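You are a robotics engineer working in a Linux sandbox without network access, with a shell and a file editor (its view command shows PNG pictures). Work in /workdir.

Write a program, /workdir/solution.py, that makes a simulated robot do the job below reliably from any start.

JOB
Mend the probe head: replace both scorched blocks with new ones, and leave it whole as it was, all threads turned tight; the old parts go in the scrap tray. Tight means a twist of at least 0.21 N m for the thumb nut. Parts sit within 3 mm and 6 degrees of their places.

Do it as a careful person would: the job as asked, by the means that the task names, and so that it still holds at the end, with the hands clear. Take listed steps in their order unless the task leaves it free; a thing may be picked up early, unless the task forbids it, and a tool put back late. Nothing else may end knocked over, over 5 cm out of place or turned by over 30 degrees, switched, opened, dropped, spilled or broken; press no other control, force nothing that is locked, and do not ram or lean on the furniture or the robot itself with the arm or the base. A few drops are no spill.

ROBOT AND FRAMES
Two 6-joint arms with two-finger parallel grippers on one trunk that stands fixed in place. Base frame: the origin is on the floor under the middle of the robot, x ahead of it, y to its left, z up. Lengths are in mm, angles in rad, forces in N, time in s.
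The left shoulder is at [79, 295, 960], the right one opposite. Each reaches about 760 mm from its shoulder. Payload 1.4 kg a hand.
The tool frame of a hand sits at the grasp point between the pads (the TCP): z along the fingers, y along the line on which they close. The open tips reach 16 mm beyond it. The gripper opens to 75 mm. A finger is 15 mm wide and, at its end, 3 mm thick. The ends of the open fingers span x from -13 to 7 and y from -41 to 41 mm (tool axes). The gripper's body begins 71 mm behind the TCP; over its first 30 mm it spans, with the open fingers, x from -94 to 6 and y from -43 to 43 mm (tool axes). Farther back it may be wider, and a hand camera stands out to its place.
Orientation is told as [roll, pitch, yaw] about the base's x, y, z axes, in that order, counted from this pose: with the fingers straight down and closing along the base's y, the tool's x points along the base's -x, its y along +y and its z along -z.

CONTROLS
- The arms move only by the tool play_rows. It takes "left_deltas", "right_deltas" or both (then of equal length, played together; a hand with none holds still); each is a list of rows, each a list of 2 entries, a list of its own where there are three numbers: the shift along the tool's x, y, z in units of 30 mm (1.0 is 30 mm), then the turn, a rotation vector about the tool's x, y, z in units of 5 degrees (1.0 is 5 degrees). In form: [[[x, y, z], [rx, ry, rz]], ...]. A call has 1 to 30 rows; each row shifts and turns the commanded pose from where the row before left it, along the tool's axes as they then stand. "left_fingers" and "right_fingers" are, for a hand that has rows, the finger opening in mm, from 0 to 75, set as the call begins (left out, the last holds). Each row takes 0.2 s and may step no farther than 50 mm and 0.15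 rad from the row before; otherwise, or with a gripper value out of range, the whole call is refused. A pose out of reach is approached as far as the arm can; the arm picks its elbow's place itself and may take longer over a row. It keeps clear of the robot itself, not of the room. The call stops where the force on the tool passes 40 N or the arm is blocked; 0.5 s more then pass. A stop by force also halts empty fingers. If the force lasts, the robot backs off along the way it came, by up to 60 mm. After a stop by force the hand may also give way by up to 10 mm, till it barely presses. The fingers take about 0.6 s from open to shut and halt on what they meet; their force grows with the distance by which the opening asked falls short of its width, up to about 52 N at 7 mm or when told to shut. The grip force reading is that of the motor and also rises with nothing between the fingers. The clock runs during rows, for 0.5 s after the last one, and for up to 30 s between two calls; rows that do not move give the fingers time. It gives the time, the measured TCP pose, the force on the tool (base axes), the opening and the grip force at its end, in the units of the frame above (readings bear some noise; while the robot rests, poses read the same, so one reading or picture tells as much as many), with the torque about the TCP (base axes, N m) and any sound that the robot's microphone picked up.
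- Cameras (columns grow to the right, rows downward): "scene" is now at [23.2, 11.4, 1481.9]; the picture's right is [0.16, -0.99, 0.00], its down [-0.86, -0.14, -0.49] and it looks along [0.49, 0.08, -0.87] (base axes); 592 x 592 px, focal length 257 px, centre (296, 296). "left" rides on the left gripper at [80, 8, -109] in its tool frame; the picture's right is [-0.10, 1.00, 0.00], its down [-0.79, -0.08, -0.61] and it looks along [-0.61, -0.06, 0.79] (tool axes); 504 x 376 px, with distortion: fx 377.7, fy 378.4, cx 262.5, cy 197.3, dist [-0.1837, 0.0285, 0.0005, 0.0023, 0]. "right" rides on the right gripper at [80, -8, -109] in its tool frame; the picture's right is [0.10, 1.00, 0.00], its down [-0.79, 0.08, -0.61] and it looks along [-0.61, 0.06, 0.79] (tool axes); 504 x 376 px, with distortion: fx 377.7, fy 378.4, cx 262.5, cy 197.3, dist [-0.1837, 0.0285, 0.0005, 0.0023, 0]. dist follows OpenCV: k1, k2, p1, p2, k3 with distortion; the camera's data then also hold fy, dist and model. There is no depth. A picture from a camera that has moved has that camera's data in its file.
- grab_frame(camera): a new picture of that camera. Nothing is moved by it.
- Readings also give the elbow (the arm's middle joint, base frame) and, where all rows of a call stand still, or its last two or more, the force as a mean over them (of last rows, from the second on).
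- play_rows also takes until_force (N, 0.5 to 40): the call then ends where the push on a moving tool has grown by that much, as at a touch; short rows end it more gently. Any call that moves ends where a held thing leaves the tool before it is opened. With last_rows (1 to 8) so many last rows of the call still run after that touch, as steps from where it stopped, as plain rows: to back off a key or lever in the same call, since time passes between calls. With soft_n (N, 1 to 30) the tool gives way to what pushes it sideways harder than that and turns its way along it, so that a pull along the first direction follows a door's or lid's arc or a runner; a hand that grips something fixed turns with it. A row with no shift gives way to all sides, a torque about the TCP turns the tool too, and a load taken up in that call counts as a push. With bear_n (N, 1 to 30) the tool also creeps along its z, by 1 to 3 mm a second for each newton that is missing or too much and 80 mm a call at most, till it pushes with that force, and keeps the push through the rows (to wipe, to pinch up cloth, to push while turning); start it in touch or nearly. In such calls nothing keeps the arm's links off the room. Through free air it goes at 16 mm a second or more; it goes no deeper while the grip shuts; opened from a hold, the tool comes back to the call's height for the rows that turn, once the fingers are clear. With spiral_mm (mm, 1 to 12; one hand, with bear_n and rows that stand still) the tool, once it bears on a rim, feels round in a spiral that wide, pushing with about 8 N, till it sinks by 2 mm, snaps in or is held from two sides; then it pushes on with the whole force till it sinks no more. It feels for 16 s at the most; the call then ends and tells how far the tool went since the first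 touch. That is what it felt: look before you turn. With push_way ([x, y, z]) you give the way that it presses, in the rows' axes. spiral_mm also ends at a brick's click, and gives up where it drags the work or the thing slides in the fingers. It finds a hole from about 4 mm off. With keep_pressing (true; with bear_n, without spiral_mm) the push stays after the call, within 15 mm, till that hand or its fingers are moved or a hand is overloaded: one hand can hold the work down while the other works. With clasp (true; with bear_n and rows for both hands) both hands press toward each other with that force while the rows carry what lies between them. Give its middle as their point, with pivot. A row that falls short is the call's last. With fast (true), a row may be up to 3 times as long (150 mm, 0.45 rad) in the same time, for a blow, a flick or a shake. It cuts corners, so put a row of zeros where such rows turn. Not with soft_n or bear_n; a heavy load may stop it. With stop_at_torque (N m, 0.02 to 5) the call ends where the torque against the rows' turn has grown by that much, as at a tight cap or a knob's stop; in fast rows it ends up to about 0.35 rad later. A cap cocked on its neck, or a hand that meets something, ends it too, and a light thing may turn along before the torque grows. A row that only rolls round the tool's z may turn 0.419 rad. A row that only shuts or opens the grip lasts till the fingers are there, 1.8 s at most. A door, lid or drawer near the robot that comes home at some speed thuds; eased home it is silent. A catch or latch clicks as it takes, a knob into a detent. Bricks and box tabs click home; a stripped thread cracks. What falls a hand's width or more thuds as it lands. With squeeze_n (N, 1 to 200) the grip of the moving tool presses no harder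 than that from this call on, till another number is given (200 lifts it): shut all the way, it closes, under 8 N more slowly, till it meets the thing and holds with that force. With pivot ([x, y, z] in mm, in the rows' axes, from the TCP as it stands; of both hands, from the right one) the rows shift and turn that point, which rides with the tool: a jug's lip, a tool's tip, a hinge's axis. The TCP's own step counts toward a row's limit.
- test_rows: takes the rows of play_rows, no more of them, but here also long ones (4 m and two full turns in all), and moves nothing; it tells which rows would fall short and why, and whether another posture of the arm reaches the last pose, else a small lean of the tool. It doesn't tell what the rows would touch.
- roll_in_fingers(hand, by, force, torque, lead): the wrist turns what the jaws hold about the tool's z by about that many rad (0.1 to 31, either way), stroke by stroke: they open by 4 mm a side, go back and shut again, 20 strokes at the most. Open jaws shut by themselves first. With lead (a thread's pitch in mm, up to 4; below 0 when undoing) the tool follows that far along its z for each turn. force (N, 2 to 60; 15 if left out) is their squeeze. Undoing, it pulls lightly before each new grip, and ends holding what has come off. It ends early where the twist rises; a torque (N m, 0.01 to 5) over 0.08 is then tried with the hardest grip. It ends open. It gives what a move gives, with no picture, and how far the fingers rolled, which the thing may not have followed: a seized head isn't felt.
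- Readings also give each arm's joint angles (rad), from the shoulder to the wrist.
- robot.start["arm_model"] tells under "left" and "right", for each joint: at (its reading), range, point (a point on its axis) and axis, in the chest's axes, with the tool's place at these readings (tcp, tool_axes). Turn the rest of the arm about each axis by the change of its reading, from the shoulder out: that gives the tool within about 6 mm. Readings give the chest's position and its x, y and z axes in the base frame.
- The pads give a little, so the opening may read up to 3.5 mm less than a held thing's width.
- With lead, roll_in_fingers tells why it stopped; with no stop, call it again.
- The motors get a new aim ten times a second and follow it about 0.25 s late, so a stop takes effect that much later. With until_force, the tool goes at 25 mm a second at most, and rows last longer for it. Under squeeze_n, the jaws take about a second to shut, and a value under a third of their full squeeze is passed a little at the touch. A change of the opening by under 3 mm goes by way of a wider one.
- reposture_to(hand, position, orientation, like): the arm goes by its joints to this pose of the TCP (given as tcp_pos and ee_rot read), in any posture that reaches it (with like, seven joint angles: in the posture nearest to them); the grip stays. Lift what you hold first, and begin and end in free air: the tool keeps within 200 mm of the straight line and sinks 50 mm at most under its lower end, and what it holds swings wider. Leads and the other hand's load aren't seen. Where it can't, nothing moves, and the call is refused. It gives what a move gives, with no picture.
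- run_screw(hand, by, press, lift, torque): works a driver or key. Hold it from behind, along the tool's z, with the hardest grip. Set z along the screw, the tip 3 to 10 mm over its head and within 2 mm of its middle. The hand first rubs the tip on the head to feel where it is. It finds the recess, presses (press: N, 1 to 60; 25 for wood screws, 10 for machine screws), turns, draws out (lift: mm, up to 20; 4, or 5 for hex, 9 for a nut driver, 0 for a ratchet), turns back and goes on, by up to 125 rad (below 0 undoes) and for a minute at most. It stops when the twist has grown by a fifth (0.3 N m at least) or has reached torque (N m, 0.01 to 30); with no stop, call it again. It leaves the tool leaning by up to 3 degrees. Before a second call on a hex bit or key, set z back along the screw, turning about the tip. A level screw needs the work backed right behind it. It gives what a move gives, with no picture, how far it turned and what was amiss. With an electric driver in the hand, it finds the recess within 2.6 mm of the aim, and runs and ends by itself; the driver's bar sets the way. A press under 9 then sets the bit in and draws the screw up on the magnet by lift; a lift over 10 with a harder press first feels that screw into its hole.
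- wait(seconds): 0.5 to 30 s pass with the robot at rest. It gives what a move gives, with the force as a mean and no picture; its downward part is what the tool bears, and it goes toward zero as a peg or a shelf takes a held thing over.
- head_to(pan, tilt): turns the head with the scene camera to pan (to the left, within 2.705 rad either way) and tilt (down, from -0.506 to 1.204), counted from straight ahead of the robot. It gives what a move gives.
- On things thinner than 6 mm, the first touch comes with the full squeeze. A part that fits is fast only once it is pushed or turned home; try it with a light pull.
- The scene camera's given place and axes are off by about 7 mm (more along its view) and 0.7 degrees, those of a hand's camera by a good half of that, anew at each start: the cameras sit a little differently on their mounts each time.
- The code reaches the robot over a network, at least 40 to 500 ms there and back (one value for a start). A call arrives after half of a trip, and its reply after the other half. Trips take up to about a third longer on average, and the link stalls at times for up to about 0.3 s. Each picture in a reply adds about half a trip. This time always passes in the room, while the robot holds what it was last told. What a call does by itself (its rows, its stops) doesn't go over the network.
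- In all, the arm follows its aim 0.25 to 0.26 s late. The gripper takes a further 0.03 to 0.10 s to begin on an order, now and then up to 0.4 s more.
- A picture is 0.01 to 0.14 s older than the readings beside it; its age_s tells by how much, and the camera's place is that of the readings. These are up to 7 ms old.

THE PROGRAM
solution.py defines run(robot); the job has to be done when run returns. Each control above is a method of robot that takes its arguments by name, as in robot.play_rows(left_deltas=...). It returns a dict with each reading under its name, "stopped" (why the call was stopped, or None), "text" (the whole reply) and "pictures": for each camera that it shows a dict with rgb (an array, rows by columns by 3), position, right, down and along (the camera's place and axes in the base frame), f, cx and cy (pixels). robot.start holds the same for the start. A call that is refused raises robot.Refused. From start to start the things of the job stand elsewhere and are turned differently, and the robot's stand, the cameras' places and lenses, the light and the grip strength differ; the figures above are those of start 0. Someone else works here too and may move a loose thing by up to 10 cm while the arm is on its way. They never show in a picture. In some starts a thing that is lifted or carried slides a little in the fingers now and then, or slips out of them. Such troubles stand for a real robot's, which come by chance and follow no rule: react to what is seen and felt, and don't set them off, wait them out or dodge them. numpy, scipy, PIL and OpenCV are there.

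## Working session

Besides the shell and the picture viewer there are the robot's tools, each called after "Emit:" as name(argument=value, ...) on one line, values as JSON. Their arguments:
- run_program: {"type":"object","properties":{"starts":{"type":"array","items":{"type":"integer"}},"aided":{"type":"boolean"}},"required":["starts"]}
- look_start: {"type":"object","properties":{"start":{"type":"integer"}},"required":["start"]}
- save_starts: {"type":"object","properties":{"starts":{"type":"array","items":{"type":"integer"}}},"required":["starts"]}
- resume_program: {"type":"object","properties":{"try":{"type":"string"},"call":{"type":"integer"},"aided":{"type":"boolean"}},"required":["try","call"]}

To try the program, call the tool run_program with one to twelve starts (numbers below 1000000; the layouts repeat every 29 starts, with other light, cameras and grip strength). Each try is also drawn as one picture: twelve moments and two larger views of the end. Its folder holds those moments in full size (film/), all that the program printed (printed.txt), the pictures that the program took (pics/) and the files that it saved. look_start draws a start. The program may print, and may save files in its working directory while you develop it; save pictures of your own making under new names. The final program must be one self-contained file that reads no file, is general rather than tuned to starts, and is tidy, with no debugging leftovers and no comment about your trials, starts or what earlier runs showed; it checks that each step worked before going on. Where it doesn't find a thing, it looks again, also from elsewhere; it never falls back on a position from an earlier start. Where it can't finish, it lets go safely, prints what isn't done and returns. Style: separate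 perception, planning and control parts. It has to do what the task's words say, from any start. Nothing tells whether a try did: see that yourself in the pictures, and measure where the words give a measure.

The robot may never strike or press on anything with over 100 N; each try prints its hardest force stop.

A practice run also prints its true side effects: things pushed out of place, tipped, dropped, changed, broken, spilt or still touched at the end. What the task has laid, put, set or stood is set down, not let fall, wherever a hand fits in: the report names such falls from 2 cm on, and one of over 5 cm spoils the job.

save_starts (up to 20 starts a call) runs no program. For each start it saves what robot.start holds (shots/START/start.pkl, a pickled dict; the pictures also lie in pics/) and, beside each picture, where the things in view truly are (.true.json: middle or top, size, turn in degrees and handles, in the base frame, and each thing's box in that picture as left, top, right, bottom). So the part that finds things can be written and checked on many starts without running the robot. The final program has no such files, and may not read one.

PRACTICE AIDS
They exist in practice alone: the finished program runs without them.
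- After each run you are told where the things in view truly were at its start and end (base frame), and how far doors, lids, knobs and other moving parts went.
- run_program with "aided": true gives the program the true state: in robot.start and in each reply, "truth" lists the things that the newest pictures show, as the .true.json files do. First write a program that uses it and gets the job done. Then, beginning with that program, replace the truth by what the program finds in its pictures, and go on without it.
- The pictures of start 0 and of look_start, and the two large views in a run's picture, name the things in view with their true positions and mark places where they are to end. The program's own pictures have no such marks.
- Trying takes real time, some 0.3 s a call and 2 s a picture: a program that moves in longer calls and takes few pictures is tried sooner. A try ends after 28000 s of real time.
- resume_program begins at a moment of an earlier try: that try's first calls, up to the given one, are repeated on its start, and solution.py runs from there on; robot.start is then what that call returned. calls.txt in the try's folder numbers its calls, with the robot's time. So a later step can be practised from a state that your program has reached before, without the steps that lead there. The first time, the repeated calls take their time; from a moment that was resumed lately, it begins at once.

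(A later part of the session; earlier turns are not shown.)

```bash
cd /workdir && cat v/mock_all.txt | cut -c1-230
```

```text
START 1
MOCK touch right -2.5 [-55.79   0.26  30.  ]
MOCK touch right -2.6 [-55.79   0.26  30.  ]
Could not fit the spare block 1: the spare block 1 sits too far askew in the fingers.
MOCK touch right -3.1 [18.18  0.26 29.45]
MOCK touch right -3.1 [18.18  0.26 29.45]
The probe head is mended.
END t 777 calls 332 pics 66
   nutA [-94   0  41] T0.42 | nutB [94  0 41] T0.42 | plate [ 0  0 33] | b0 RED | b1 [-19   0   8] | b2 RED | b3 [57  0  8] | spare [-58   0   8] | spare [20  0  8]
cpu 36
START 2
Could not fit the spare block 1: the spare block 1 sits too far askew in the fingers.
The probe head is mended.
END t 833 calls 367 pics 75
   nutA [-94   0  41] T0.42 | nutB [94  0 41] T0.42 | plate [ 0 -1 33] | b0 RED | b1 [-19   0   8] | b2 RED | b3 [57  0  8] | spare [18 -1  8] | spare [-58  -1   8]
cpu 35
START 4
The probe head is mended.
END t 762 calls 318 pics 62
   nutA [-94   0  41] T0.42 | nutB [94  0 41] T0.42 | plate [ 0  1 33] | b0 RED | b1 [-19   0   8] | b2 RED | b3 [57  0  8] | spare [-58   1   8] | spare [20  1  8]
cpu 36
START 8
Could not fit the spare block 2: the spare block 2 does not go in.
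Could not fit the spare block 2: the spare block 2 does not go in.
Could not fit the spare block 2: the spare block 2 does not go in.
Could not fit the spare block 2: the spare block 2 does not go in.
Could not fit the spare block 2: the spare block 2 does not go in.
Not done: the scorched blocks replaced; the guard plate in its seat; the left thumb nut tight; the right thumb nut tight.
END t 1394 calls 677 pics 143
   nutA [-301  121    0] | nutB [166 -72   0] | plate [   1 -132    0] | b0 RED | b1 [-19   0   8] | b2 RED | b3 [57  0  8] | spare [-163 -157    0] | spare [-56   0   8]
cpu 76
START 10
MOCK touch right -3.0 [-58.17   0.23  29.51]
MOCK touch right -3.0 [-58.17   0.23  29.51]
Could not fit the spare block 2: the spare block 2 does not go in.
Could not fit the spare block 2: the spare block 2 does not go in.
Could not fit the spare block 2: the spare block 2 does not go in.
Could not fit the spare block 2: the spare block 2 does not go in.
Could not fit the spare block 2: the spare block 2 does not go in.
Not done: the scorched blocks replaced; the guard plate in its seat; the left thumb nut tight; the right thumb nut tight.
END t 1244 calls 582 pics 132
   nutA [-195  -24    0] | nutB [ 195 -119    0] | plate [   0 -132    0] | b0 RED | b1 [-19   0   8] | b2 RED | b3 [57  0  8] | spare [-57   0   8] | spare [-180  -94    0]
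cpu 73
START 14
MOCK touch right -3.5 [-54.2   -0.39  29.71]
MOCK touch right -3.6 [-54.2   -0.39  29.71]
The probe head is mended.
END t 710 calls 306 pics 61
   nutA [-94   0  41] T0.42 | nutB [94  0 41] T0.42 | plate [ 1  0 33] | b0 RED | b1 [-19   0   8] | b2 RED | b3 [57  0  8] | spare [-58   0   8] | spare [19  0  8]
cpu 36
START 16
MOCK touch right -2.5 [-55.53  -0.41  30.02]
MOCK touch right -2.5 [-55.53  -0.41  30.02]
MOCK touch right -3.0 [20.25 -0.59 29.54]
MOCK touch right -3.1 [20.25 -0.59 29.54]
The probe head is mended.
END t 737 calls 322 pics 64
   nutA [-94   0  41] T0.42 | nutB [94  0 41] T0.42 | plate [ 0  0 33] | b0 RED | b1 [-19   0   8] | b2 RED | b3 [57  0  8] | spare [-58   0   8] | spare [18 -1  8]
cpu 39
START 17
MOCK touch right -3.6 [-57.87   0.99  28.96]
MOCK touch right -3.6 [-57.87   0.99  28.96]
The probe head is mended.
END t 742 calls 329 pics 64
   nutA [-94   0  41] T0.42 | nutB [94  0 41] T0.42 | plate [ 0  1 33] | b0 RED | b1 [-19   0   8] | b2 RED | b3 [57  0  8] | spare [-56   1   8] | spare [19  1  8]
cpu 43
START 19
MOCK touch left -2.7 [16.51 -0.09 29.85]
MOCK touch left -2.7 [16.51 -0.09 29.85]
The probe head is mended.
END t 772 calls 318 pics 64
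   nutA [-94   0  41] T0.42 | nutB [94  0 41] T0.42 | plate [-1  0 33] | b0 RED | b1 [-19   0   8] | b2 RED | b3 [57  0  8] | spare [-57   0   8] | spare [19  0  8]
cpu 34
START 21
MOCK touch left -3.1 [-58.24  -0.    29.49]
MOCK touch left -3.1 [-58.24  -0.    29.49]
Could not fit the spare block 2: the spare block 2 sits too far askew in the fingers.
Could not fit the spare block 2: the spare block 2 does not go in.
Could not fit the spare block 2: the spare block 2 does not go in.
Could not fit the spare block 2: the spare block 2 does not go in.
Could not fit the spare block 2: the spare block 2 does not go in.
Not done: the scorched blocks replaced; the guard plate in its seat; the left thumb nut tight; the right thumb nut tight.
END t 1305 calls 609 pics 126
   nutA [-180  -84    0] | nutB [180 -72   0] | plate [   0 -132    0] | b0 RED | b1 [-19   0   8] | b2 RED | b3 [57  0  8] | spare [-57   0   8] | spare [-135   98    0]
cpu 62
START 23
The probe head is mended.
END t 676 calls 293 pics 58
   nutA [-94   0  41] T0.42 | nutB [94  0 41] T0.42 | plate [ 0 -1 33] | b0 RED | b1 [-19   0   8] | b2 RED | b3 [57  0  8] | spare [-57   0   8] | spare [19 -1  8]
cpu 26
START 3
Could not fit the spare block 1: the spare block 1 sits too far askew in the fingers.
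Could not fit the spare block 1: the spare block 1 does not go in.
Could not fit the spare block 1: the spare block 1 is not in its seat.
MOCK touch right -2.9 [17.45 -1.23 30.54]
MOCK touch right -2.9 [17.45 -1.23 30.54]
Could not screw the left thumb nut on tight: the left thumb nut does not come down on the plate.
Could not screw the left thumb nut on tight: the left thumb nut does not come down on the plate.
Could not screw the left thumb nut on tight: the left thumb nut does not come down on the plate.
Could not screw the left thumb nut on tight: the left thumb nut does not come down on the plate.
Could not screw the left thumb nut on tight: the left thumb nut does not come down on the plate.
Not done: the left thumb nut tight.
END t 1372 calls 661 pics 212
   nutA [-94   0  41] T2.40 | nutB [94  0 41] T0.42 | plate [ 0 -1 33] | b0 RED | b1 [-19   0   8] | b2 RED | b3 [57  0  8] | spare [-56   0  15] | spare [19 -1  8]
cpu 77
START 5
Could not find the probe head and the trays: the probe head or a tray is not to be seen.
Could not find the probe head and the trays: the probe head or a tray is not to be seen.
Could not find the probe head and the trays: the probe head or a tray is not to be seen.
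Could not find the probe head and the trays: the probe head or a tray is not to be seen.
Could not find the probe head and the trays: the probe head or a tray is not to be seen.
Not done: the whole job.
END t 152 calls 60 pics 30
   nutA [-94   0  41] T0.42 | nutB [94  0 41] T0.42 | plate [ 0  0 33] | b0 [-57   0   8] | b1 [-19   0   8] | b2 [19  0  8] | b3 [57  0  8] | spare [271  18   4] | spare [285  80   4]
cpu 22
START 6
Could not take the guard plate off: there is no place to set the guard plate down.
Could not set the guard plate down: there is no place to set the guard plate down.
Could not set the guard plate down: there is no place to set the guard plate down.
Could not set the guard plate down: there is no place to set the guard plate down.
Could not set the guard plate down: there is no place to set the guard plate down.
Could not set the guard plate down: there is no place to set the guard plate down.
Not done: the scorched blocks replaced; the old blocks in the scrap tray; the guard plate in its seat; the left thumb nut tight; the right thumb nut tight.
END t 430 calls 184 pics 23
   nutA [-300   25    0] | nutB [ 195 -145    0] | plate [ 0  0 33] | b0 [-57   0   8] | b1 [-19   0   8] | b2 [19  0  8] | b3 [57  0  8] | spare [264 -47   4] | spare [210  40   4]
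cpu 18
START 7
MOCK touch right -3.6 [-59.11   0.51  29.66]
MOCK touch right -3.6 [-59.11   0.51  29.66]
Could not fit the spare block 2: the spare block 2 is not in its seat.
MOCK touch right -3.5 [13.89  0.41 29.56]
MOCK touch right -3.5 [13.89  0.41 29.56]
The probe head is mended.
END t 724 calls 307 pics 65
   nutA [-94   0  41] T0.42 | nutB [94  0 41] T0.42 | plate [ 1  1 33] | b0 RED | b1 [-19   0   8] | b2 RED | b3 [57  0  8] | spare [-56   0  15] | spare [20  0  8]
cpu 38
START 9
MOCK touch right -2.7 [12.22 -0.71 30.33]
MOCK touch right -2.7 [12.22 -0.71 30.33]
MOCK touch left -2.7 [-57.4   -0.25  29.94]
MOCK touch left -2.7 [-57.4   -0.25  29.94]
The probe head is mended.
END t 920 calls 388 pics 69
   nutA [-94   0  41] T0.42 | nutB [94  0 41] T0.46 | plate [ 1  0 33] | b0 RED | b1 [-19   0   8] | b2 RED | b3 [57  0  8] | spare [20 -1  8] | spare [-56   0   8]
cpu 45
START 11
MOCK touch right -3.7 [-54.95   0.3   29.55]
MOCK touch right -3.7 [-54.95   0.3   29.55]
MOCK touch right -2.6 [13.27  0.37 30.38]
MOCK touch right -2.6 [13.27  0.37 30.38]
The probe head is mended.
END t 712 calls 299 pics 60
   nutA [-94   0  41] T0.42 | nutB [94  0 41] T0.42 | plate [ 1  1 33] | b0 RED | b1 [-19   0   8] | b2 RED | b3 [57  0  8] | spare [-58   0   8] | spare [20  0  8]
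cpu 31
START 12
Could not fit the spare block 1: the spare block 1 sits too far askew in the fingers.
Could not fit the spare block 1: the spare block 1 does not go in.
Could not fit the spare block 1: the spare block 1 sits too far askew in the fingers.
Could not fit the spare block 1: the spare block 1 does not go in.
Could not fit the spare block 1: the spare block 1 does not go in.
Could not fit the spare block 2: the spare block 2 does not go in.
Could not fit the spare block 2: the spare block 2 does not go in.
Could not fit the spare block 2: the spare block 2 sits too far askew in the fingers.
Could not fit the spare block 2: the spare block 2 sits too far askew in the fingers.
Could not fit the spare block 2: the spare block 2 sits too far askew in the fingers.
Not done: the scorched blocks replaced; the guard plate in its seat; the left thumb nut tight; the right thumb nut tight.
END t 1565 calls 742 pics 161
   nutA [-180  -72    0] | nutB [ 179 -119    0] | plate [  -1 -132    0] | b0 RED | b1 [-19   0   8] | b2 RED | b3 [57  0  8] | spare [-167 -144    0] | spare [ 253 -133    0]
cpu 67
START 13
MOCK touch right -3.5 [-58.47  -0.07  29.03]
MOCK touch right -3.5 [-58.47  -0.07  29.03]
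The probe head is mended.
END t 732 calls 310 pics 62
   nutA [-94   0  41] T0.42 | nutB [94  0 41] T0.42 | plate [ 0  0 33] | b0 RED | b1 [-19   0   8] | b2 RED | b3 [57  0  8] | spare [-57   0   8] | spare [19  0  8]
cpu 38
START 15
Could not fit the spare block 2: the spare block 2 does not go in.
MOCK touch right -2.5 [20.34 -0.04 30.06]
MOCK touch right -2.9 [-52.6   -0.1   30.41]
MOCK touch right -2.9 [-52.6   -0.1   30.41]
The probe head is mended.
END t 1030 calls 447 pics 89
   nutA [-94   0  41] T0.42 | nutB [94  0 41] T0.46 | plate [ 1  0 33] | b0 RED | b1 [-19   0   8] | b2 RED | b3 [57  0  8] | spare [18  0  8] | spare [-58   0   8]
cpu 46
START 18
MOCK touch right -2.6 [14.3   0.23 30.71]
MOCK touch right -2.6 [14.3   0.23 30.71]
MOCK touch left -3.0 [-57.53   0.15  29.54]
MOCK touch left -3.0 [-57.53   0.15  29.54]
The probe head is mended.
END t 911 calls 374 pics 70
   nutA [-94   0  41] T0.42 | nutB [94  0 41] T0.46 | plate [ 1  0 33] | b0 RED | b1 [-19   0   8] | b2 RED | b3 [57  0  8] | spare [20  0  8] | spare [-56   0   8]
cpu 43
START 20
MOCK touch right -3.3 [-53.63   1.22  30.01]
MOCK touch right -3.3 [-53.63   1.22  30.01]
Could not screw the left thumb nut on tight: the left thumb nut is not down and tight.
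The probe head is mended.
END t 932 calls 390 pics 75
   nutA [-94   0  41] T0.45 | nutB [94  0 41] T0.45 | plate [-1  0 33] | b0 RED | b1 [-19   0   8] | b2 RED | b3 [57  0  8] | spare [-57   1   8] | spare [20  0  8]
cpu 37
START 22
Could not scrap the block from socket 3: there is no place to set the block from socket 3 down.
MOCK touch right -2.9 [180.69  90.68  25.3 ]
MOCK touch right -2.9 [180.69  90.68  25.3 ]
MOCK touch right -7.6 [180.36  88.22  35.03]
MOCK touch right -12.8 [180.27  88.15  29.81]
MOCK touch right -15.4 [180.23  88.11  27.2 ]
MOCK touch right -15.4 [180.23  88.11  27.2 ]
MOCK touch right -11.3 [180.3   88.17  31.31]
MOCK touch right -4.4 [180.41  88.27  38.16]
The probe head is mended.
END t 781 calls 339 pics 68
   nutA [-94   0  41] T0.42 | nutB [94  0 41] T0.42 | plate [ 0 -1 33] | b0 RED | b1 [-19   0   8] | b2 RED | b3 [57  0  8] | spare [-56   0   8] | spare [19  0  8]
cpu 39
START 24
Could not fit the spare block 1: the spare block 1 does not go in.
Could not fit the spare block 2: the spare block 2 does not go in.
Could not fit the spare block 2: the spare block 2 does not go in.
Could not fit the spare block 2: the spare block 2 does not go in.
Could not fit the spare block 2: the spare block 2 does not go in.
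Could not fit the spare block 2: the spare block 2 sits too far askew in the fingers.
MOCK touch right -3.4 [23.6   0.19 29.94]
MOCK touch right -3.4 [23.6   0.19 29.94]
Not done: the scorched blocks replaced; the guard plate in its seat; the left thumb nut tight; the right thumb nut tight.
END t 1320 calls 620 pics 145
   nutA [-180 -107    0] | nutB [ 180 -132    0] | plate [  -1 -132    0] | b0 RED | b1 [-19   0   8] | b2 RED | b3 [57  0  8] | spare [18  0  8] | spare [166 -58   0]
cpu 55
START 25
MOCK touch right -2.7 [20.21  1.42 29.92]
MOCK touch right -2.7 [20.21  1.42 29.92]
Could not put the guard plate back: the guard plate is not in its seat.
Could not put the guard plate back: the guard plate is no longer where it was.
Could not put the guard plate back: the guard plate is no longer where it was.
Could not put the guard plate back: the guard plate is no longer where it was.
Could not put the guard plate back: the guard plate is no longer where it was.
Not done: the guard plate in its seat; the left thumb nut tight; the right thumb nut tight.
END t 495 calls 219 pics 57
   nutA [-196   60    0] | nutB [ 182 -118    0] | plate [ 0  2 51] | b0 RED | b1 [-19   0   8] | b2 RED | b3 [57  0  8] | spare [-57   1   8] | spare [19  1  8]
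cpu 48
START 26
Could not fit the spare block 2: the spare block 2 sits too far askew in the fingers.
MOCK touch right -3.4 [-58.34   0.23  29.13]
MOCK touch right -3.4 [-58.34   0.23  29.13]
MOCK touch right -2.9 [14.06  0.18 30.46]
MOCK touch right -2.9 [14.06  0.18 30.46]
The probe head is mended.
END t 786 calls 343 pics 70
   nutA [-94   0  41] T0.42 | nutB [94  0 41] T0.42 | plate [ 0  0 33] | b0 RED | b1 [-19   0   8] | b2 RED | b3 [57  0  8] | spare [-57   0   8] | spare [19  0  8]
cpu 33
START 27
MOCK touch right -2.6 [19.96  0.65 29.89]
MOCK touch right -2.6 [19.96  0.65 29.89]
The probe head is mended.
END t 917 calls 397 pics 71
   nutA [-94   0  41] T0.42 | nutB [94  0 41] T0.45 | plate [ 0  1 33] | b0 RED | b1 [-19   0   8] | b2 RED | b3 [57  0  8] | spare [-57   0   8] | spare [19  1  8]
cpu 35
START 28
Could not fit the spare block 2: the spare block 2 sits too far askew in the fingers.
Could not fit the spare block 2: the spare block 2 sits too far askew in the fingers.
Could not fit the spare block 2: the spare block 2 does not go in.
Could not fit the spare block 2: the spare block 2 sits too far askew in the fingers.
Could not fit the spare block 2: the spare block 2 sits too far askew in the fingers.
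Not done: the scorched blocks replaced; the guard plate in its seat; the left thumb nut tight; the right thumb nut tight.
END t 925 calls 430 pics 94
   nutA [-180  -72    0] | nutB [ 180 -131    0] | plate [   1 -132    0] | b0 RED | b1 [-19   0   8] | b2 RED | b3 [57  0  8] | spare [-56   0   8] | spare [-163 -144    0]
cpu 47
```

```bash
cd /workdir && grep -n "STEP\|TROUBLE" runs/016_start{0,14,2}/trace.txt | cut -c1-200
```

```text
runs/016_start0/trace.txt:1:STEP find the probe head and the trays from call 0 t 0.0
runs/016_start0/trace.txt:4:STEP unscrew the left thumb nut from call 5 t 9.1
runs/016_start0/trace.txt:67:STEP unscrew the right thumb nut from call 69 t 142.6
runs/016_start0/trace.txt:135:STEP take the guard plate off from call 138 t 301.5
runs/016_start0/trace.txt:154:STEP find the scorched blocks from call 157 t 324.8
runs/016_start0/trace.txt:157:STEP scrap the block from socket 1 from call 160 t 328.5
runs/016_start0/trace.txt:177:STEP scrap the block from socket 3 from call 180 t 358.9
runs/016_start0/trace.txt:194:STEP find the spare blocks from call 197 t 382.7
runs/016_start0/trace.txt:198:STEP fit the spare block 2 from call 201 t 392.2
runs/016_start0/trace.txt:261:STEP fit the spare block 1 from call 264 t 458.4
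runs/016_start0/trace.txt:315:STEP put the guard plate back from call 318 t 524.9
runs/016_start0/trace.txt:360:STEP screw the left thumb nut on tight from call 363 t 568.2
runs/016_start0/trace.txt:447:STEP screw the right thumb nut on tight from call 449 t 711.8
runs/016_start0/trace.txt:664:STEP park the left arm from call 665 t 1043.2
runs/016_start0/trace.txt:665:STEP park the right arm from call 665 t 1043.2
runs/016_start14/trace.txt:1:STEP find the probe head and the trays from call 0 t 0.0
runs/016_start14/trace.txt:4:STEP unscrew the left thumb nut from call 5 t 9.2
runs/016_start14/trace.txt:68:STEP unscrew the right thumb nut from call 70 t 154.2
runs/016_start14/trace.txt:130:STEP take the guard plate off from call 133 t 299.6
runs/016_start14/trace.txt:148:STEP find the scorched blocks from call 151 t 327.9
runs/016_start14/trace.txt:151:STEP scrap the block from socket 1 from call 154 t 331.6
runs/016_start14/trace.txt:168:STEP scrap the block from socket 3 from call 171 t 356.3
runs/016_start14/trace.txt:187:STEP find the spare blocks from call 190 t 385.4
runs/016_start14/trace.txt:191:STEP fit the spare block 2 from call 194 t 394.9
runs/016_start14/trace.txt:223:STEP fit the spare block 1 from call 226 t 439.4
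runs/016_start14/trace.txt:233:TROUBLE the spare block 1 sits too far askew in the fingers
runs/016_start14/trace.txt:234:STEP set the spare block 1 down from call 235 t 453.9
runs/016_start14/trace.txt:244:STEP fit the spare block 1 from call 244 t 467.1
runs/016_start14/trace.txt:295:STEP put the guard plate back from call 295 t 525.8
runs/016_start14/trace.txt:326:STEP screw the left thumb nut on tight from call 326 t 566.3
runs/016_start14/trace.txt:459:TROUBLE the left thumb nut does not catch its thread
runs/016_start14/trace.txt:461:STEP set the left thumb nut down from call 459 t 756.4
runs/016_start14/trace.txt:472:STEP screw the left thumb nut on tight from call 469 t 771.9
runs/016_start14/trace.txt:540:STEP screw the right thumb nut on tight from call 536 t 910.9
runs/016_start14/trace.txt:627:STEP park the left arm from call 622 t 1071.8
runs/016_start14/trace.txt:628:STEP park the right arm from call 622 t 1071.8
runs/016_start2/trace.txt:1:STEP find the probe head and the trays from call 0 t 0.0
runs/016_start2/trace.txt:4:STEP unscrew the left thumb nut from call 5 t 9.4
runs/016_start2/trace.txt:66:STEP unscrew the right thumb nut from call 69 t 158.4
runs/016_start2/trace.txt:128:STEP take the guard plate off from call 132 t 301.8
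runs/016_start2/trace.txt:144:STEP find the scorched blocks from call 148 t 326.1
runs/016_start2/trace.txt:147:STEP scrap the block from socket 1 from call 151 t 329.8
runs/016_start2/trace.txt:166:STEP scrap the block from socket 3 from call 170 t 362.3
runs/016_start2/trace.txt:186:STEP find the spare blocks from call 190 t 390.0
runs/016_start2/trace.txt:190:STEP fit the spare block 1 from call 194 t 399.9
runs/016_start2/trace.txt:229:STEP fit the spare block 2 from call 233 t 449.8
runs/016_start2/trace.txt:281:STEP put the guard plate back from call 285 t 512.7
runs/016_start2/trace.txt:316:STEP screw the left thumb nut on tight from call 320 t 552.9
runs/016_start2/trace.txt:384:STEP screw the right thumb nut on tight from call 387 t 706.2
runs/016_start2/trace.txt:562:TROUBLE the right thumb nut does not catch its thread
runs/016_start2/trace.txt:564:STEP set the right thumb nut down from call 565 t 937.8
runs/016_start2/trace.txt:576:STEP screw the right thumb nut on tight from call 576 t 953.1
runs/016_start2/trace.txt:719:TROUBLE the right thumb nut does not catch its thread
runs/016_start2/trace.txt:721:STEP set the right thumb nut down from call 719 t 1147.3
runs/016_start2/trace.txt:733:STEP screw the right thumb nut on tight from call 730 t 1164.2
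runs/016_start2/trace.txt:822:TROUBLE the fingers have lost the right thumb nut
runs/016_start2/trace.txt:824:STEP screw the right thumb nut on tight from call 819 t 1289.9
runs/016_start2/trace.txt:831:TROUBLE the right thumb nut is not on its stud
runs/016_start2/trace.txt:832:STEP find the right thumb nut from call 825 t 1300.2
runs/016_start2/trace.txt:857:TROUBLE the right thumb nut is not to be found
runs/016_start2/trace.txt:858:STEP find the right thumb nut from call 849 t 1332.9
runs/016_start2/trace.txt:883:TROUBLE the right thumb nut is not to be found
runs/016_start2/trace.txt:884:STEP find the right thumb nut from call 873 t 1365.9
runs/016_start2/trace.txt:909:TROUBLE the right thumb nut is not to be found
runs/016_start2/trace.txt:910:STEP find the right thumb nut from call 897 t 1398.0
runs/016_start2/trace.txt:935:TROUBLE the right thumb nut is not to be found
runs/016_start2/trace.txt:936:STEP find the right thumb nut from call 921 t 1430.0
runs/016_start2/trace.txt:961:TROUBLE the right thumb nut is not to be found
runs/016_start2/trace.txt:962:STEP park the left arm from call 945 t 1461.5
runs/016_start2/trace.txt:963:STEP park the right arm from call 945 t 1461.5
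```

```bash
cd /workdir && cat > dev/tv <<'E'
#!/bin/bash
# tv run from to : compact trace
sed -n "$2,$3p" /workdir/runs/$1/trace.txt | sed -E 's/\[ +/[/g; s/ +\]/]/g; s/ +/ /g; s/nudge<//; s/<traced//; s/ t=[0-9]+//; s/\. /  /g; s/\.\]/]/g; s/ +/ /g; s/^(\[[0-9]+\] [lr] [a-z_]+(<[a-z_]+)?)[a-z_<]*/\1/; s/ n=[0-9]+//; s/-0([] ])/0\1/g'
E
chmod +x dev/tv; dev/tv 016_start0 157 176; dev/tv 016_start0 198 260
```

```text
STEP scrap the block from socket 1 from call 160 t 328.5
[161] r park<travel tcp [67.3 -445.8 270.5] lag [0.6 0.2 -0.6] [0.5 0 -0.7] F [2 0 0] Tz 0.01 w 75.1 
[162] l travel<pick f=36 tcp [-57.9 -1.7 73.9] lag [1.1 1.3 -2.5] [0.1 0.2 -0.1] F [0 0 1] Tz 0.01 w 36.3 
[164] LOOK l make_sure_of<pick<fetch<scrap fixed=True [-1.3 -0.4 -0.9] [-0.13 0.07 -0.21] tilt 0
[165] l move<take f=36 tcp [-57.7 -1.1 65.7] lag [0.6 1 -2.8] [0.3 0.2 0] F [-1 -1 1] Tz 0.03 w 36.3 
[166] l take<pick tcp [-57.2 -1.4 34] lag [0.5 1.7 -1.7] [0.3 0.2 0] F [0 0 0] Tz 0.01 w 36.3 
[167] l settle<take tcp [-57.5 -0.1 34.5] lag [0.1 2 -0.9] [0.3 0.4 0] F [-4 2 1] Tz 0.01 w 36.3 
[168] l settle<take tcp [-57.7 0.4 34.9] lag [-0.3 1.8 -0.4] [0.3 0.5 -0.1] F [0 -1 -1] Tz 0.02 w 36.3 
[169] l set_fingers<take f=0 tcp [-57.2 0.3 36.3] lag [-0.6 2.2 -1.8] [0.2 0.1 0.1] F [1 -3 3] Tz 0.0 w 22.9 
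[170] l take<pick tcp [-58.2 0.9 57.8] lag [-0.3 1 0.7] [0.2 0.1 0] F [3 -2 -1] Tz 0.01 w 22.9 load [-58.1 0.8 29.4] 
[171] l travel<put_down tcp [-225.4 59.8 68.5] lag [-1.4 0.5 -0.1] [-0.1 0 0.4] F [0 0 1] Tz -0.01 w 22.9 load [-225.4 60.1 40.1] 
[173] LOOK l look_with_load<put_down<scrap fixed=True [1.2 -1.3 1.9] [-0.39 -0.24 -0.01] tilt 0
 hold (array([0.9, -0.1, 0.3]), array([0 , 3.7, -0.1]))
[174] l move<put_down tcp [-226.4 57.5 39.6] lag [0 1.3 0.1] [0.2 -0.1 0.4] F [0 -1 0] Tz -0.01 w 22.9 load [-225.7 58.4 10.9] 
[175] l sink<put_down tcp [-226.3 58 32.6] lag [-0.4 1.1 0.1] [0.2 -0.1 0.4] F [1 0 1] Tz 0.01 w 22.9 load [-225.6 58.9 4] 
[176] l sink<put_down tcp [-226.7 58.1 32.1] lag [-0.2 0.7 -1.9] [0.2 -0.1 0.3] F [0 0 7] Tz -0.01 w 22.9 load [-226 59 3.5] 
[177] l set_fingers<let_go f=32 tcp [-227.3 57.4 30.7] lag [0.7 0.8 -0.5] [0.2 0.2 0.3] F [1 0 0] Tz 0.01 w 31.8 
[178] l let_go<put_down tcp [-226.4 57.4 57.9] lag [-0.1 1.2 2.1] [0.3 0.3 0.3] F [1 0 -2] Tz -0.02 w 31.8 
[180] LOOK l make_sure_of<scrap fixed=True [-0.1 -0.4 -0.2] [-0.13 0.08 -0.04] tilt 4
 see block from socket 1 True [7 0.8 0] 0.1 dz -0.6
STEP fit the spare block 2 from call 201 t 392.2
[202] r travel<pick f=36 tcp [243.5 -63.9 69.5] lag [0.4 1.5 -1.4] [1 -0.1 -0.3] F [-2 0 1] Tz 0.02 w 35.9 
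[204] LOOK r make_sure_of<pick<fetch<fit fixed=True [-0.8 2.6 1] [-0.09 -0.22 0.07] tilt 19
 see spare block 2 True [26.4 16.5 0] -0.3 dz -0.3
[205] r travel<pick f=36 tcp [250.6 -35.3 68.1] lag [-0.1 0.1 -0.6] [0.8 0.2 -0.1] F [2 0 0] Tz 0.01 w 35.9 
[207] LOOK r make_sure_of<pick<fetch<fit fixed=True [-0.5 1.1 0.5] [-0.06 0.11 0.05] tilt 27
 see spare block 2 True [0.1 -0.1 0] -0.6 dz -0.7
[208] r move<take f=36 tcp [250.9 -29.5 59.5] lag [-0.8 1.7 0] [0.5 0.2 -0.2] F [-6 0 1] Tz -0.02 w 35.9 
[209] r settle<take tcp [249.1 -30.5 58.7] lag [0.5 2.5 0.8] [0.7 -0.2 0] F [5 2 -1] Tz 0.03 w 35.9 
[210] r settle<take tcp [248.8 -28.8 59.3] lag [0.7 2.1 0.8] [0.8 -0.2 0.1] F [4 1 0] Tz 0.01 w 35.9 
[211] r take<pick tcp [249.3 -27.8 33.3] lag [-0.2 1.2 -1.1] [0.8 0.1 0.2] F [-1 0 0] Tz -0.03 w 35.9 
[212] r settle<take tcp [249.7 -28.4 31.8] lag [-0.8 1.3 -0.6] [0.6 0 0.1] F [-4 -1 1] Tz -0.06 w 35.9 
[213] r set_fingers<take f=0 tcp [250.2 -28.1 31.8] lag [-1.3 1.4 -0.7] [0.3 0.2 0.1] F [5 1 3] Tz -0.02 w 22.9 
[214] r take<pick tcp [248.8 -28.4 45.3] lag [-0.2 0.9 3.9] [0.4 -0.1 0.1] F [-2 -1 -1] Tz -0.01 w 22.9 load [247.7 -23.4 17.5] 
[215] r travel<align tcp [13.3 -1.7 73.9] lag [1.5 0.8 2.1] [0.3 -0.4 -0.3] F [-1 -1 0] Tz 0.01 w 22.9 load [18.5 -2 46.1] 
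[217] LOOK r look_with_load<align<fit<fit_spare fixed=True [0.8 1.8 0.5] [-0.05 0.32 0.21] tilt 28
 hold (array([0.4, 0.1, -0.7]), array([0.1, 0.8, 0]))
[218] r settle<align tcp [14.3 0.1 72.7] lag [0.7 0.8 3.2] [0.3 -0.8 -0.1] F [3 4 0] Tz 0.0 w 22.9 load [19 0 45.3] 
[219] r align<fit tcp [14.1 -0.6 47.4] lag [1.5 0.8 2] [0.1 -0.5 -0.1] F [1 3 0] Tz 0.01 w 22.9 load [18.9 -0.6 20] 
[220] r settle<align tcp [14.1 1 47.2] lag [0.8 0 0.3] [0.1 -0.2 0.1] F [-4 -4 0] Tz 0.03 w 22.9 load [19.2 1.2 19.9] 
[221] r settle<align tcp [15.9 -1 42.9] lag [0.1 1.9 2.9] [0.4 0.1 0.5] F [3 3 0] Tz 0.0 w 22.9 load [21 -0.9 15.6] 
[222] r settle<align tcp [14.5 0.3 44.3] lag [-0.4 1.8 3.7] [0.3 0.4 0.4] F [-1 -1 -1] Tz 0.01 w 22.9 load [19.6 0.5 16.9] 
[223] r settle<align tcp [14.2 2 48.7] lag [-1.9 0.5 0.2] [0.2 0.6 0.2] F [-1 -1 -1] Tz -0.03 w 22.9 load [19.2 2.2 21.4] 
[224] r settle<align tcp [13.5 -2.2 44.1] lag [0.1 1.7 2] [0.6 0.1 -0.1] F [3 4 0] Tz -0.01 w 22.9 load [18.4 -2.4 16.7] 
[225] r settle<align tcp [13.3 1.8 46.9] lag [-0.8 -0.2 0.1] [0.3 0.3 0.1] F [-3 -3 1] Tz 0.0 w 22.9 load [18.3 2 19.6] 
[227] LOOK r look_with_load<align<fit<fit_spare fixed=True [0.8 -0.6 0.7] [-0.01 0.05 -0.15] tilt 29
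 hold (array([-0.5, 0.1, 0.8]), array([0 , 0.2, 0.1]))
[228] r settle<align tcp [14.4 0.3 46.7] lag [-1.6 0.3 -0.7] [0.2 0 0.1] F [1 3 0] Tz -0.01 w 22.9 load [20.1 0.4 19] 
[229] r settle<align tcp [12.5 -2.4 43.9] lag [0.5 1.3 1.4] [0.4 -0.6 0.3] F [2 2 0] Tz 0.03 w 22.9 load [18.3 -2.5 16.1] 
[230] r settle<align tcp [12.5 -2.4 43.9] lag [2.4 2.3 2.9] [0.4 -0.7 0] F [-1 -1 -1] Tz -0.01 w 22.9 load [18.3 -2.2 16.2] 
[231] r settle<align tcp [12.7 2.9 48.5] lag [0.3 -0.3 -0.3] [0 -0.2 0.2] F [-3 -4 0] Tz 0.02 w 22.9 load [18.6 3.4 20.7] 
[232] r settle<align tcp [14 0 45.4] lag [-0.3 0.4 0.5] [-0.1 -0.2 0.5] F [-2 -3 0] Tz 0.01 w 22.9 load [19.8 0.2 17.6] 
[233] r settle<align tcp [13.1 1.1 46.3] lag [-1.1 -0.6 -0.1] [-0.1 0 0.5] F [-2 -3 1] Tz -0.02 w 22.9 load [19 1.3 18.6] 
[235] LOOK r look_with_load<align<fit<fit_spare fixed=True [-0.1 0.2 -0.2] [0.02 -0.09 0.11] tilt 30
 hold (array([-0.3, 0.1, 0.5]), array([0 , -0.2, 0.2]))
[236] r settle<align tcp [12.4 -1.2 43.4] lag [0.2 0.1 2.6] [0.1 0.2 0.2] F [4 4 0] Tz -0.01 w 22.9 load [18.8 -1 15.4] 
[237] r settle<align tcp [13.2 1.1 49.9] lag [-1.2 -0.4 -1.5] [-0.1 0.3 0.3] F [-3 -3 -1] Tz -0.02 w 22.9 load [19.5 1.4 21.8] 
[238] r settle<align tcp [13.8 -3.5 44] lag [0.4 2.7 1.3] [0.4 -0.1 0.4] F [4 4 1] Tz -0.01 w 22.9 load [20.1 -3.5 15.9] 
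[239] r settle<align tcp [12.8 2.2 47.5] lag [-1.5 0.8 -0.7] [0 0.3 0.2] F [-4 -4 1] Tz 0.0 w 22.9 load [19.2 2.7 19.4] 
[240] r settle<align tcp [12 -0.8 44.5] lag [-0.5 0.8 1.2] [0.2 0.2 -0.1] F [-3 -2 0] Tz 0.02 w 22.9 load [18.4 -0.6 16.4] 
[241] r settle<align tcp [12.7 0.6 47.5] lag [-1.2 0.2 -0.4] [0.2 0.3 -0.3] F [-2 -2 0] Tz 0.03 w 22.9 load [19 0.9 19.4] 
[243] LOOK r look_with_load<align<fit<fit_spare fixed=True [-0.2 0.4 0.1] [-0.05 0.03 -0.05] tilt 29
 hold (array([-0.9, 0.1, 1.1]), array([0., -2., 0]))
[244] r settle<align tcp [12 -1.5 44] lag [0.1 0.9 2.9] [0.6 0.1 0] F [3 4 0] Tz 0.02 w 22.9 load [18.9 -1.5 15.1] 
[245] r settle<align tcp [12.7 -1.4 46.3] lag [0.5 2 3.1] [0.6 0 0.4] F [2 2 -1] Tz 0.02 w 22.9 load [19.3 -1.2 17.4] 
[246] r settle<align tcp [12.9 -0.1 47.5] lag [-0.1 2.1 2.3] [0.3 -0.1 0.3] F [2 3 -2] Tz -0.04 w 22.9 load [19.4 0.3 18.6] 
[247] r settle<align tcp [12.2 0.7 49.3] lag [-0.7 1.3 -0.1] [0.1 -0.1 0.2] F [-3 -4 0] Tz 0.0 w 22.9 load [18.7 1.2 20.4] 
[248] r settle<align tcp [11.7 0 47.3] lag [-0.4 0.6 -0.2] [0 -0.3 0] F [-3 -3 0] Tz 0.03 w 22.9 load [18.2 0.4 18.4] 
[249] r settle<align tcp [11.9 0.5 47] lag [-0.6 -0.2 -0.3] [-0.2 -0.4 -0.1] F [-4 -4 0] Tz -0.03 w 22.9 load [18.5 0.8 18.1] 
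[250] r sink<feel_in tcp [12 -0.8 43.6] lag [0.2 0.7 0.1] [0 -0.6 -0.1] F [0 0 0] Tz -0.02 w 22.9 load [18.6 -0.5 14.7] 
[251] r sink<feel_in tcp [12 -1 42.5] lag [0.4 0.9 -1.3] [0 -0.6 -0.1] F [0 0 2] Tz -0.01 w 22.9 load [18.6 -0.8 13.6] 
[252] r feel_in<fit tcp [12 -1 42.7] lag [0.4 0.8 0] [0 -0.6 -0.1] F [-3 -3 1] Tz 0.0 w 22.9 load [18.5 -0.7 13.8] 
[253] r circle_round<feel_in tcp [13.7 1.6 42.8] lag [-2.6 0.2 -0.3] [0.2 0.4 0.1] F [-2 -3 1] Tz -0.03 w 22.9 load [20.7 2.1 14] 
[254] r sink<feel_in tcp [12.9 0.1 39.4] lag [-0.9 0.6 0.7] [0.4 0.2 0.1] F [2 1 0] Tz -0.01 w 22.9 load [19.8 0.4 10.6] 
[255] r sink<feel_in tcp [13.3 0.2 37.9] lag [-1.3 0.9 -0.3] [0.4 0.2 0.1] F [1 1 0] Tz 0.02 w 22.9 load [20.3 0.5 9.1] 
[256] r sink<feel_in tcp [13.7 0.3 36.1] lag [-1.6 1.1 -1.1] [0.5 0.5 0.1] F [3 5 5] Tz -0.04 w 22.9 load [20.8 0.7 7.3] 
[257] r sink<feel_in tcp [13.7 0 35.6] lag [-1.4 1.3 -3.1] [0.4 0.5 0.1] F [4 4 7] Tz -0.17 w 22.9 load [20.8 0.4 6.8] 
[258] r feel_in<fit tcp [13.7 -0.1 34.8] lag [-1.3 1.3 -5.3] [0.5 0.4 0.1] F [-2 -1 7] Tz -0.1 w 22.9 load [20.8 0.3 6.1] 
[260] LOOK r look_with_load<feel_in<fit<fit_spare fixed=True [-0.3 0.2 1.3] [0.02 -0.15 0.02] tilt 28
 hold None
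[261] r set_fingers<let_go f=32 tcp [13.2 -0.7 32.6] lag [-0.5 1.4 -3.1] [0.4 0.3 0.1] F [0 2 4] Tz -0.01 w 31.8 
[262] r let_go<fit tcp [13.8 -1.5 57.3] lag [-0.6 2.6 2.4] [0.4 0.2 0.1] F [-1 -2 -2] Tz 0.01 w 31.8 
[264] LOOK r check_seat<fit<fit_spare fixed=True [-1 0.7 -0.7] [-0.01 -0.14 0.08] tilt 28
```

```bash
cd /workdir && dev/tv 016_start14 326 385; echo; dev/tv 016_start14 480 512
```

```text
STEP screw the left thumb nut on tight from call 326 t 566.3
[327] l travel<pick f=40 tcp [-46.1 -119.3 59.8] lag [0.5 -0.1 -0.8] [0.3 0.3 0.2] F [0 1 0] Tz 0.0 w 40.3 
[329] LOOK l make_sure_of<pick<fetch<put_on fixed=True [-0.9 0.1 2.2] [0.14 0.23 0.08] tilt 0
 see left thumb nut True [-0.2 -3.6 0] 0.0 dz -0.9
[330] l move<take f=40 tcp [-44 -121.1 35.6] lag [0 -1 -0.1] [0.1 0.1 0.3] F [-1 1 1] Tz -0.04 w 40.3 
[331] l take<pick tcp [-43.3 -121 23.7] lag [-0.5 -0.5 -1.4] [0.1 0.1 0.1] F [0 2 0] Tz -0.02 w 40.3 
[332] l settle<take tcp [-43.3 -121.4 22.6] lag [-0.6 -0.8 -0.9] [0.1 0.2 0.3] F [-1 2 0] Tz -0.03 w 40.3 
[333] l set_fingers<take f=0 tcp [-43.1 -122 22.7] lag [-0.3 -0.2 -1] [0.2 0.1 0] F [-1 2 0] Tz -0.02 w 28.9 
[334] l take<pick tcp [-43.6 -122.2 37.2] lag [0 -0.5 2.6] [0.2 0 0.1] F [0 -1 -2] Tz -0.02 w 28.9 load [-42.8 -122.2 14.5] 
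[335] l travel<align tcp [-94.1 -1.1 89] lag [0.2 0.1 -1.3] [-0.2 0 0.3] F [1 0 1] Tz -0.02 w 28.9 load [-94.2 -0.2 66.4] 
[337] LOOK l look_with_load<align<put_on<screw_on fixed=True [0.9 1.1 -0.1] [0.05 -0.16 0.06] tilt 0
 hold (array([-2.2, -0.2, 1.6]), array([0 , -3.5, 0]))
[338] l settle<align tcp [-92.7 -0.9 87.8] lag [-1.3 0.4 -0.1] [-0.3 0.3 -0.3] F [-2 0 0] Tz 0.01 w 28.9 load [-92.6 1 63.4] 
[339] l settle<align tcp [-96 -1.5 87.4] lag [0 -1.1 1.3] [-0.3 0.3 -0.3] F [-1 0 -2] Tz 0.02 w 28.9 load [-95.9 0.1 63] 
[340] l align<put_on tcp [-95.3 -1.1 81.3] lag [-0.8 -0.8 -0.5] [-0.4 0.2 -0.3] F [-1 0 0] Tz 0.01 w 28.9 load [-95.2 0.5 56.9] 
[341] l settle<align tcp [-94.3 -1.5 79.5] lag [-0.8 -0.8 -1.4] [-0.6 0 -0.1] F [-1 1 0] Tz 0.04 w 28.9 load [-94.2 0.1 55.1] 
[343] LOOK l look_with_load<align<put_on<screw_on fixed=True [-0.2 -0.2 -0.3] [0.03 0.02 0.03] tilt 3
 hold (array([-2.5, -0.1, 2.2]), array([0.1, -3.3, 0]))
[344] l settle<align tcp [-93.9 -2.6 79] lag [-0.8 -0.4 0.5] [-0.4 0.4 0] F [-3 1 -1] Tz 0.05 w 28.9 load [-93.5 0.1 52.1] 
[345] l settle<align tcp [-94.4 -3.6 79.8] lag [0.1 0.3 1.3] [-0.2 0.5 -0.3] F [2 0 -1] Tz 0.02 w 28.9 load [-94 -1.2 52.9] 
[346] l settle<align tcp [-93.8 -1.9 81.4] lag [-0.7 0.2 0.8] [-0.1 0.3 -0.2] F [-1 0 0] Tz 0.05 w 28.9 load [-93.5 0.3 54.5] 
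[347] l settle<align tcp [-95 -3.1 80.6] lag [0.4 0.2 1.2] [0 0 0] F [2 0 -2] Tz -0.02 w 28.9 load [-94.8 -0.8 53.7] 
[348] l settle<align tcp [-95.1 -2.6 80.6] lag [1 -0.2 1.4] [0.1 -0.2 0.1] F [-1 0 -1] Tz -0.03 w 28.9 load [-94.9 -0.3 53.7] 
[349] l settle<align tcp [-94.3 -2.7 80.8] lag [1.1 0 1.5] [0.2 -0.2 0.2] F [2 -2 -1] Tz -0.03 w 28.9 load [-94 -0.3 53.9] 
[351] LOOK l look_with_load<align<put_on<screw_on fixed=True [0.3 0.3 -0.6] [-0.07 0.1 -0.03] tilt 7
 hold (array([-0.8, 0 , 0.8]), array([0 , -0.9, 0]))
[352] l settle<align tcp [-94.2 -1.4 81.9] lag [-0.1 -0.8 0.8] [-0.1 0.4 0.1] F [3 -1 -2] Tz -0.05 w 28.9 load [-93.8 1.6 54.1] 
[353] l settle<align tcp [-93.3 -1.8 82.1] lag [-1.4 -0.7 0.5] [-0.2 0.5 0.1] F [-2 2 0] Tz -0.03 w 28.9 load [-92.9 1 54.3] 
[354] l settle<align tcp [-94.6 -3 81.7] lag [-0.8 -0.7 0.8] [-0.4 0.5 0.1] F [0 0 0] Tz 0.03 w 28.9 load [-94.4 -0.2 53.8] 
[355] l settle<align tcp [-94.8 -2.8 81.8] lag [-0.4 -0.9 0.9] [-0.5 0.4 0.1] F [0 0 -2] Tz -0.02 w 28.9 load [-94.5 -0.1 53.9] 
[356] l settle<align tcp [-94.2 -2.3 82] lag [-0.9 -1.1 0.7] [-0.6 0.5 0.1] F [-1 0 0] Tz 0.04 w 28.9 load [-93.9 0.4 54.2] 
[357] l settle<align tcp [-93.7 -2.9 82.5] lag [-1.1 -0.6 0.1] [-0.2 0.3 -0.1] F [0 0 0] Tz 0.02 w 28.9 load [-93.4 -0.4 54.6] 
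[359] LOOK l look_with_load<align<put_on<screw_on fixed=True [-0.4 -0.9 0.5] [-0.03 -0.08 -0.15] tilt 8
 hold (array([-0.2, 0 , 0.2]), array([0 , -0.1, 0]))
[360] l settle<align tcp [-94.7 -4 82.3] lag [0.4 0.1 0] [0.1 0.1 -0.2] F [2 0 0] Tz -0.01 w 28.9 load [-94.3 -1.4 54.2] 
[361] l settle<align tcp [-94.1 -2.6 82.2] lag [0 0 0] [0.3 0 -0.3] F [-2 0 0] Tz 0.0 w 28.9 load [-93.8 0 54.1] 
[362] l sink<put_on tcp [-93.8 -2.6 79.8] lag [-0.2 0.2 -0.8] [0.3 0.1 -0.3] F [0 0 0] Tz 0.02 w 28.9 load [-93.4 0.1 51.7] 
[363] l sink<put_on tcp [-93.5 -3 77.3] lag [-0.1 0.7 -0.8] [0.3 0.1 -0.2] F [0 -1 0] Tz 0.02 w 28.9 load [-93.1 -0.3 49.2] 
[364] l sink<put_on tcp [-94 -2.7 75] lag [0 0.1 -1] [0.4 0 -0.3] F [0 0 3] Tz 0.0 w 28.9 load [-93.6 -0.1 46.9] 
[365] l circle_round<put_on tcp [-93.5 -3.5 75.4] lag [0.2 1 -1.5] [0.6 0.2 -0.1] F [2 -1 0] Tz -0.02 w 28.9 load [-93 -0.9 47.3] 
[366] l swing<put_on tcp [-93.3 3.3 74.9] lag [-0.7 -0.1 -0.6] [-0.2 0.1 -0.6] F [-2 0 4] Tz 0.03 w 28.9 load [-93.6 0.6 46.8] 
[367] l comes_up<put_on tcp [-93.6 3 78.1] lag [-0.3 -0.2 1.7] [-0.1 0.1 -0.5] F [0 -1 -2] Tz -0.04 w 28.9 load [-93.9 0.4 50] 
[368] l comes_up<put_on tcp [-93.3 3.3 85.1] lag [-0.7 -0.2 1.2] [0 0 -0.5] F [0 -1 -2] Tz -0.01 w 28.9 load [-93.6 0.5 57] 
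[369] l travel<align tcp [-94.5 -1.9 94] lag [-0.4 -0.8 -0.9] [-0.1 0.3 0.2] F [0 0 0] Tz 0.01 w 28.9 load [-94.1 1 65.9] 
[371] LOOK l look_with_load<align<put_on<screw_on fixed=True [-0.5 0.2 0.2] [-0.18 -0.06 -0.16] tilt 7
 hold (array([-0.2, 0 , 0.2]), array([0 , -0.1, 0]))
[372] l align<put_on tcp [-94.9 -1.6 83.6] lag [-0.7 -0.8 -0.9] [-0.1 0.3 0] F [-1 0 0] Tz -0.02 w 28.9 load [-94.4 1.4 55.3] 
[373] l settle<align tcp [-94.7 -3.2 81.3] lag [-0.2 -0.8 0.2] [-0.1 0.3 0] F [-3 1 0] Tz -0.04 w 28.9 load [-94.4 -0.3 53] 
[374] l settle<align tcp [-93.8 -3.4 81.5] lag [-0.2 0 0.9] [-0.1 0.2 0] F [-1 0 0] Tz 0.04 w 28.9 load [-93.5 -0.5 53.2] 
[375] l settle<align tcp [-93.6 -3.4 81.8] lag [-0.4 0.9 1.3] [0 0.3 0] F [0 0 -1] Tz 0.01 w 28.9 load [-93.2 -0.6 53.5] 
[376] l settle<align tcp [-94 -3 82.4] lag [-0.6 1.1 1.2] [0 0.2 0] F [-2 1 0] Tz 0.01 w 28.9 load [-93.7 -0.2 54.1] 
[377] l settle<align tcp [-94.3 -2.8 82.6] lag [-0.6 1 0.9] [0 0 -0.1] F [-1 2 -1] Tz 0.03 w 28.9 load [-94 0 54.3] 
[379] LOOK l look_with_load<align<put_on<screw_on fixed=True [0.8 -0.2 -0.6] [0.07 -0.09 0.14] tilt 8
 hold (array([-0.1, 0.1, 0.1]), array([0 , -0.2, 0]))
[380] l settle<align tcp [-94.3 -2.7 82.1] lag [-0.5 0.6 1] [-0.2 -0.1 -0.3] F [2 -1 -3] Tz 0.01 w 28.9 load [-94.2 0.3 53.7] 
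[381] l settle<align tcp [-95.2 -2.8 81.6] lag [0.1 -0.1 1.8] [-0.4 -0.2 -0.2] F [0 0 -2] Tz -0.01 w 28.9 load [-95.1 0.1 53.2] 
[382] l settle<align tcp [-94.3 -3.2 82.7] lag [0.4 0.1 1.3] [-0.3 0.1 -0.1] F [-1 0 1] Tz 0.01 w 28.9 load [-93.9 -0.3 54.3] 
[384] LOOK l look_with_load<align<put_on<screw_on fixed=True [-0.1 0.2 -0.1] [-0.06 0 0.01] tilt 8
 hold (array([-0.1, 0 , 0.1]), array([-0.1, 0 , 0]))
[385] l sink<put_on tcp [-94.7 -3.4 81.4] lag [0.4 0.2 -1.1] [-0.1 0.1 -0.1] F [-1 0 0] Tz -0.03 w 28.9 load [-94.2 -0.4 52.9] 

[477] l set_fingers<take f=0 tcp [-103.9 102.2 22.3] lag [-0.4 1.2 -1.3] [0.5 0.2 -0.4] F [1 1 2] Tz -0.01 w 28.5 
[478] l take<pick tcp [-104.3 102.1 38] lag [-0.1 1 1.1] [0.5 0.1 -0.4] F [1 0 -2] Tz -0.01 w 28.5 load [-104.3 102.6 15.6] 
[479] l travel<align tcp [-94 -0.8 87.1] lag [0.2 0.2 0.1] [0.3 0.2 -0.1] F [-2 1 0] Tz -0.01 w 28.5 load [-93.9 -0.3 64.8] 
[481] LOOK l look_with_load<align<put_on<screw_on fixed=True [0.9 0.6 0.3] [0.05 -0.11 0.08] tilt 0
 hold (array([0.7, -0.1, 0.3]), array([-0., 0., 0]))
[482] l align<put_on tcp [-93.4 -0.1 79] lag [0 0.7 -1.3] [0 -0.1 -0.1] F [0 0 0] Tz -0.04 w 28.5 load [-93.3 -0.3 56.4] 
[483] l settle<align tcp [-94.3 0.7 77.8] lag [-0.2 0.1 -2.2] [0.1 -0.2 -0.3] F [0 0 0] Tz 0.04 w 28.5 load [-94.2 0.5 55.2] 
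[484] l settle<align tcp [-94.3 0.1 76.2] lag [0 0.1 -1.7] [0 -0.3 -0.5] F [-2 2 0] Tz -0.04 w 28.5 load [-94.2 -0.1 53.6] 
[486] LOOK l look_with_load<align<put_on<screw_on fixed=True [-0.3 -0.2 0.2] [0 0.17 0.03] tilt 0
 hold (array([-0.3, 0 , 0.4]), array([-0.1, -0.4, 0]))
[487] l sink<put_on tcp [-94.2 0 74.1] lag [-0.4 0.1 -1.5] [0 0 -0.2] F [1 0 0] Tz 0.0 w 28.5 load [-94.1 0.2 51.1] 
[488] l sink<put_on tcp [-94.3 0.4 71.3] lag [-0.6 -0.3 -1.2] [0 0 -0.2] F [0 0 0] Tz 0.0 w 28.5 load [-94.3 0.6 48.3] 
[489] l sink<put_on tcp [-94.3 0.2 70.9] lag [-0.5 -0.1 -3.3] [0 0 -0.2] F [2 1 8] Tz -0.01 w 28.5 load [-94.2 0.4 47.9] 
[490] l circle_round<put_on tcp [-94.1 -0.2 70.4] lag [-0.3 0.3 -2.8] [0.2 -0.2 0] F [-1 2 8] Tz 0.03 w 28.5 load [-94.1 -0.1 47.4] 
[491] l swing<put_on tcp [-93.8 0.5 70] lag [-0.4 -0.3 -0.9] [0.2 -0.2 -0.5] F [2 -2 5] Tz 0.08 w 28.5 load [-93.9 0.4 47.1] 
[492] l comes_up<put_on tcp [-93.9 0.7 71] lag [-0.5 -0.6 3.6] [0.2 -0.2 -0.3] F [1 0 -7] Tz 0.04 w 28.5 load [-94.1 0.7 48.1] 
[493] l comes_up<put_on tcp [-94.1 0.2 69.9] lag [0 -0.3 -0.8] [0.1 -0.1 -0.2] F [1 -1 6] Tz -0.01 w 28.5 load [-94.2 0.2 47] 
[494] l swing<swing_back f=41 tcp [-94.5 -1.4 71.2] lag [0.6 -0.1 0.5] [0.1 -0.3 0.3] F [2 -1 -1] Tz -0.04 w 41.4 
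[495] l swing<stroke f=20 tcp [-93.9 2 70.6] lag [-0.7 -0.7 0.5] [-0.2 0.2 -0.6] F [2 -1 -1] Tz 0.04 w 28.5 
[496] l swing<swing_back f=41 tcp [-94.5 -0.9 69.8] lag [0.3 -0.4 1.3] [0 -0.2 0.2] F [1 0 0] Tz -0.06 w 41.4 
[498] LOOK l see_nut<run_down<screw_on fixed=True [-0.4 -0.8 0.1] [-0.09 -0.04 -0.06] tilt 0
 rise 6.8 reckoned 7.1
[499] l swing<stroke f=20 tcp [-93.7 1.7 69.2] lag [-0.7 -0.3 1.2] [-0.1 0 -0.5] F [2 -1 0] Tz 0.01 w 28.1 
[500] l swing<swing_back f=41 tcp [-93.8 -1.6 70.1] lag [0.3 0.5 0.3] [0.2 -0.1 0.1] F [1 -1 -1] Tz -0.01 w 41.4 
[501] l swing<stroke f=20 tcp [-93.8 1.4 69.7] lag [-0.4 -0.2 0.1] [-0.1 -0.1 -0.9] F [2 0 0] Tz 0.05 w 28.1 
[502] l swing<swing_back f=41 tcp [-94.7 -1.7 70.4] lag [1 0 -0.5] [0 0 0.4] F [1 -1 -1] Tz -0.03 w 41.0 
[503] l swing<stroke f=20 tcp [-93.6 2.2 69.4] lag [-1.2 -0.6 -0.1] [-0.2 0.2 -0.9] F [2 -1 2] Tz 0.03 w 27.0 
[504] l swing<swing_back f=41 tcp [-93.9 -0.4 68.9] lag [-0.6 -0.4 0.3] [0 0.1 0] F [1 -1 0] Tz 0.02 w 41.0 
[505] l swing<stroke f=20 tcp [-93.9 1.4 68.6] lag [-0.4 -0.2 0] [0.2 -0.3 -0.7] F [0 0 0] Tz 0.0 w 27.0 
[506] l swing<swing_back f=41 tcp [-93.7 -1.2 68.1] lag [-0.1 0.3 0.5] [-0.2 -0.1 0.1] F [3 -2 0] Tz -0.02 w 41.0 
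[508] LOOK l see_nut<run_down<screw_on fixed=True [-0.3 -0.4 0] [-0.1 0.04 -0.07] tilt 0
 rise 4.4 reckoned 4.6
[509] l swing<stroke f=20 tcp [-93.6 1.2 67.6] lag [-0.4 0.2 0.3] [0.1 -0.1 -0.8] F [2 -2 0] Tz 0.07 w 27.0 
```

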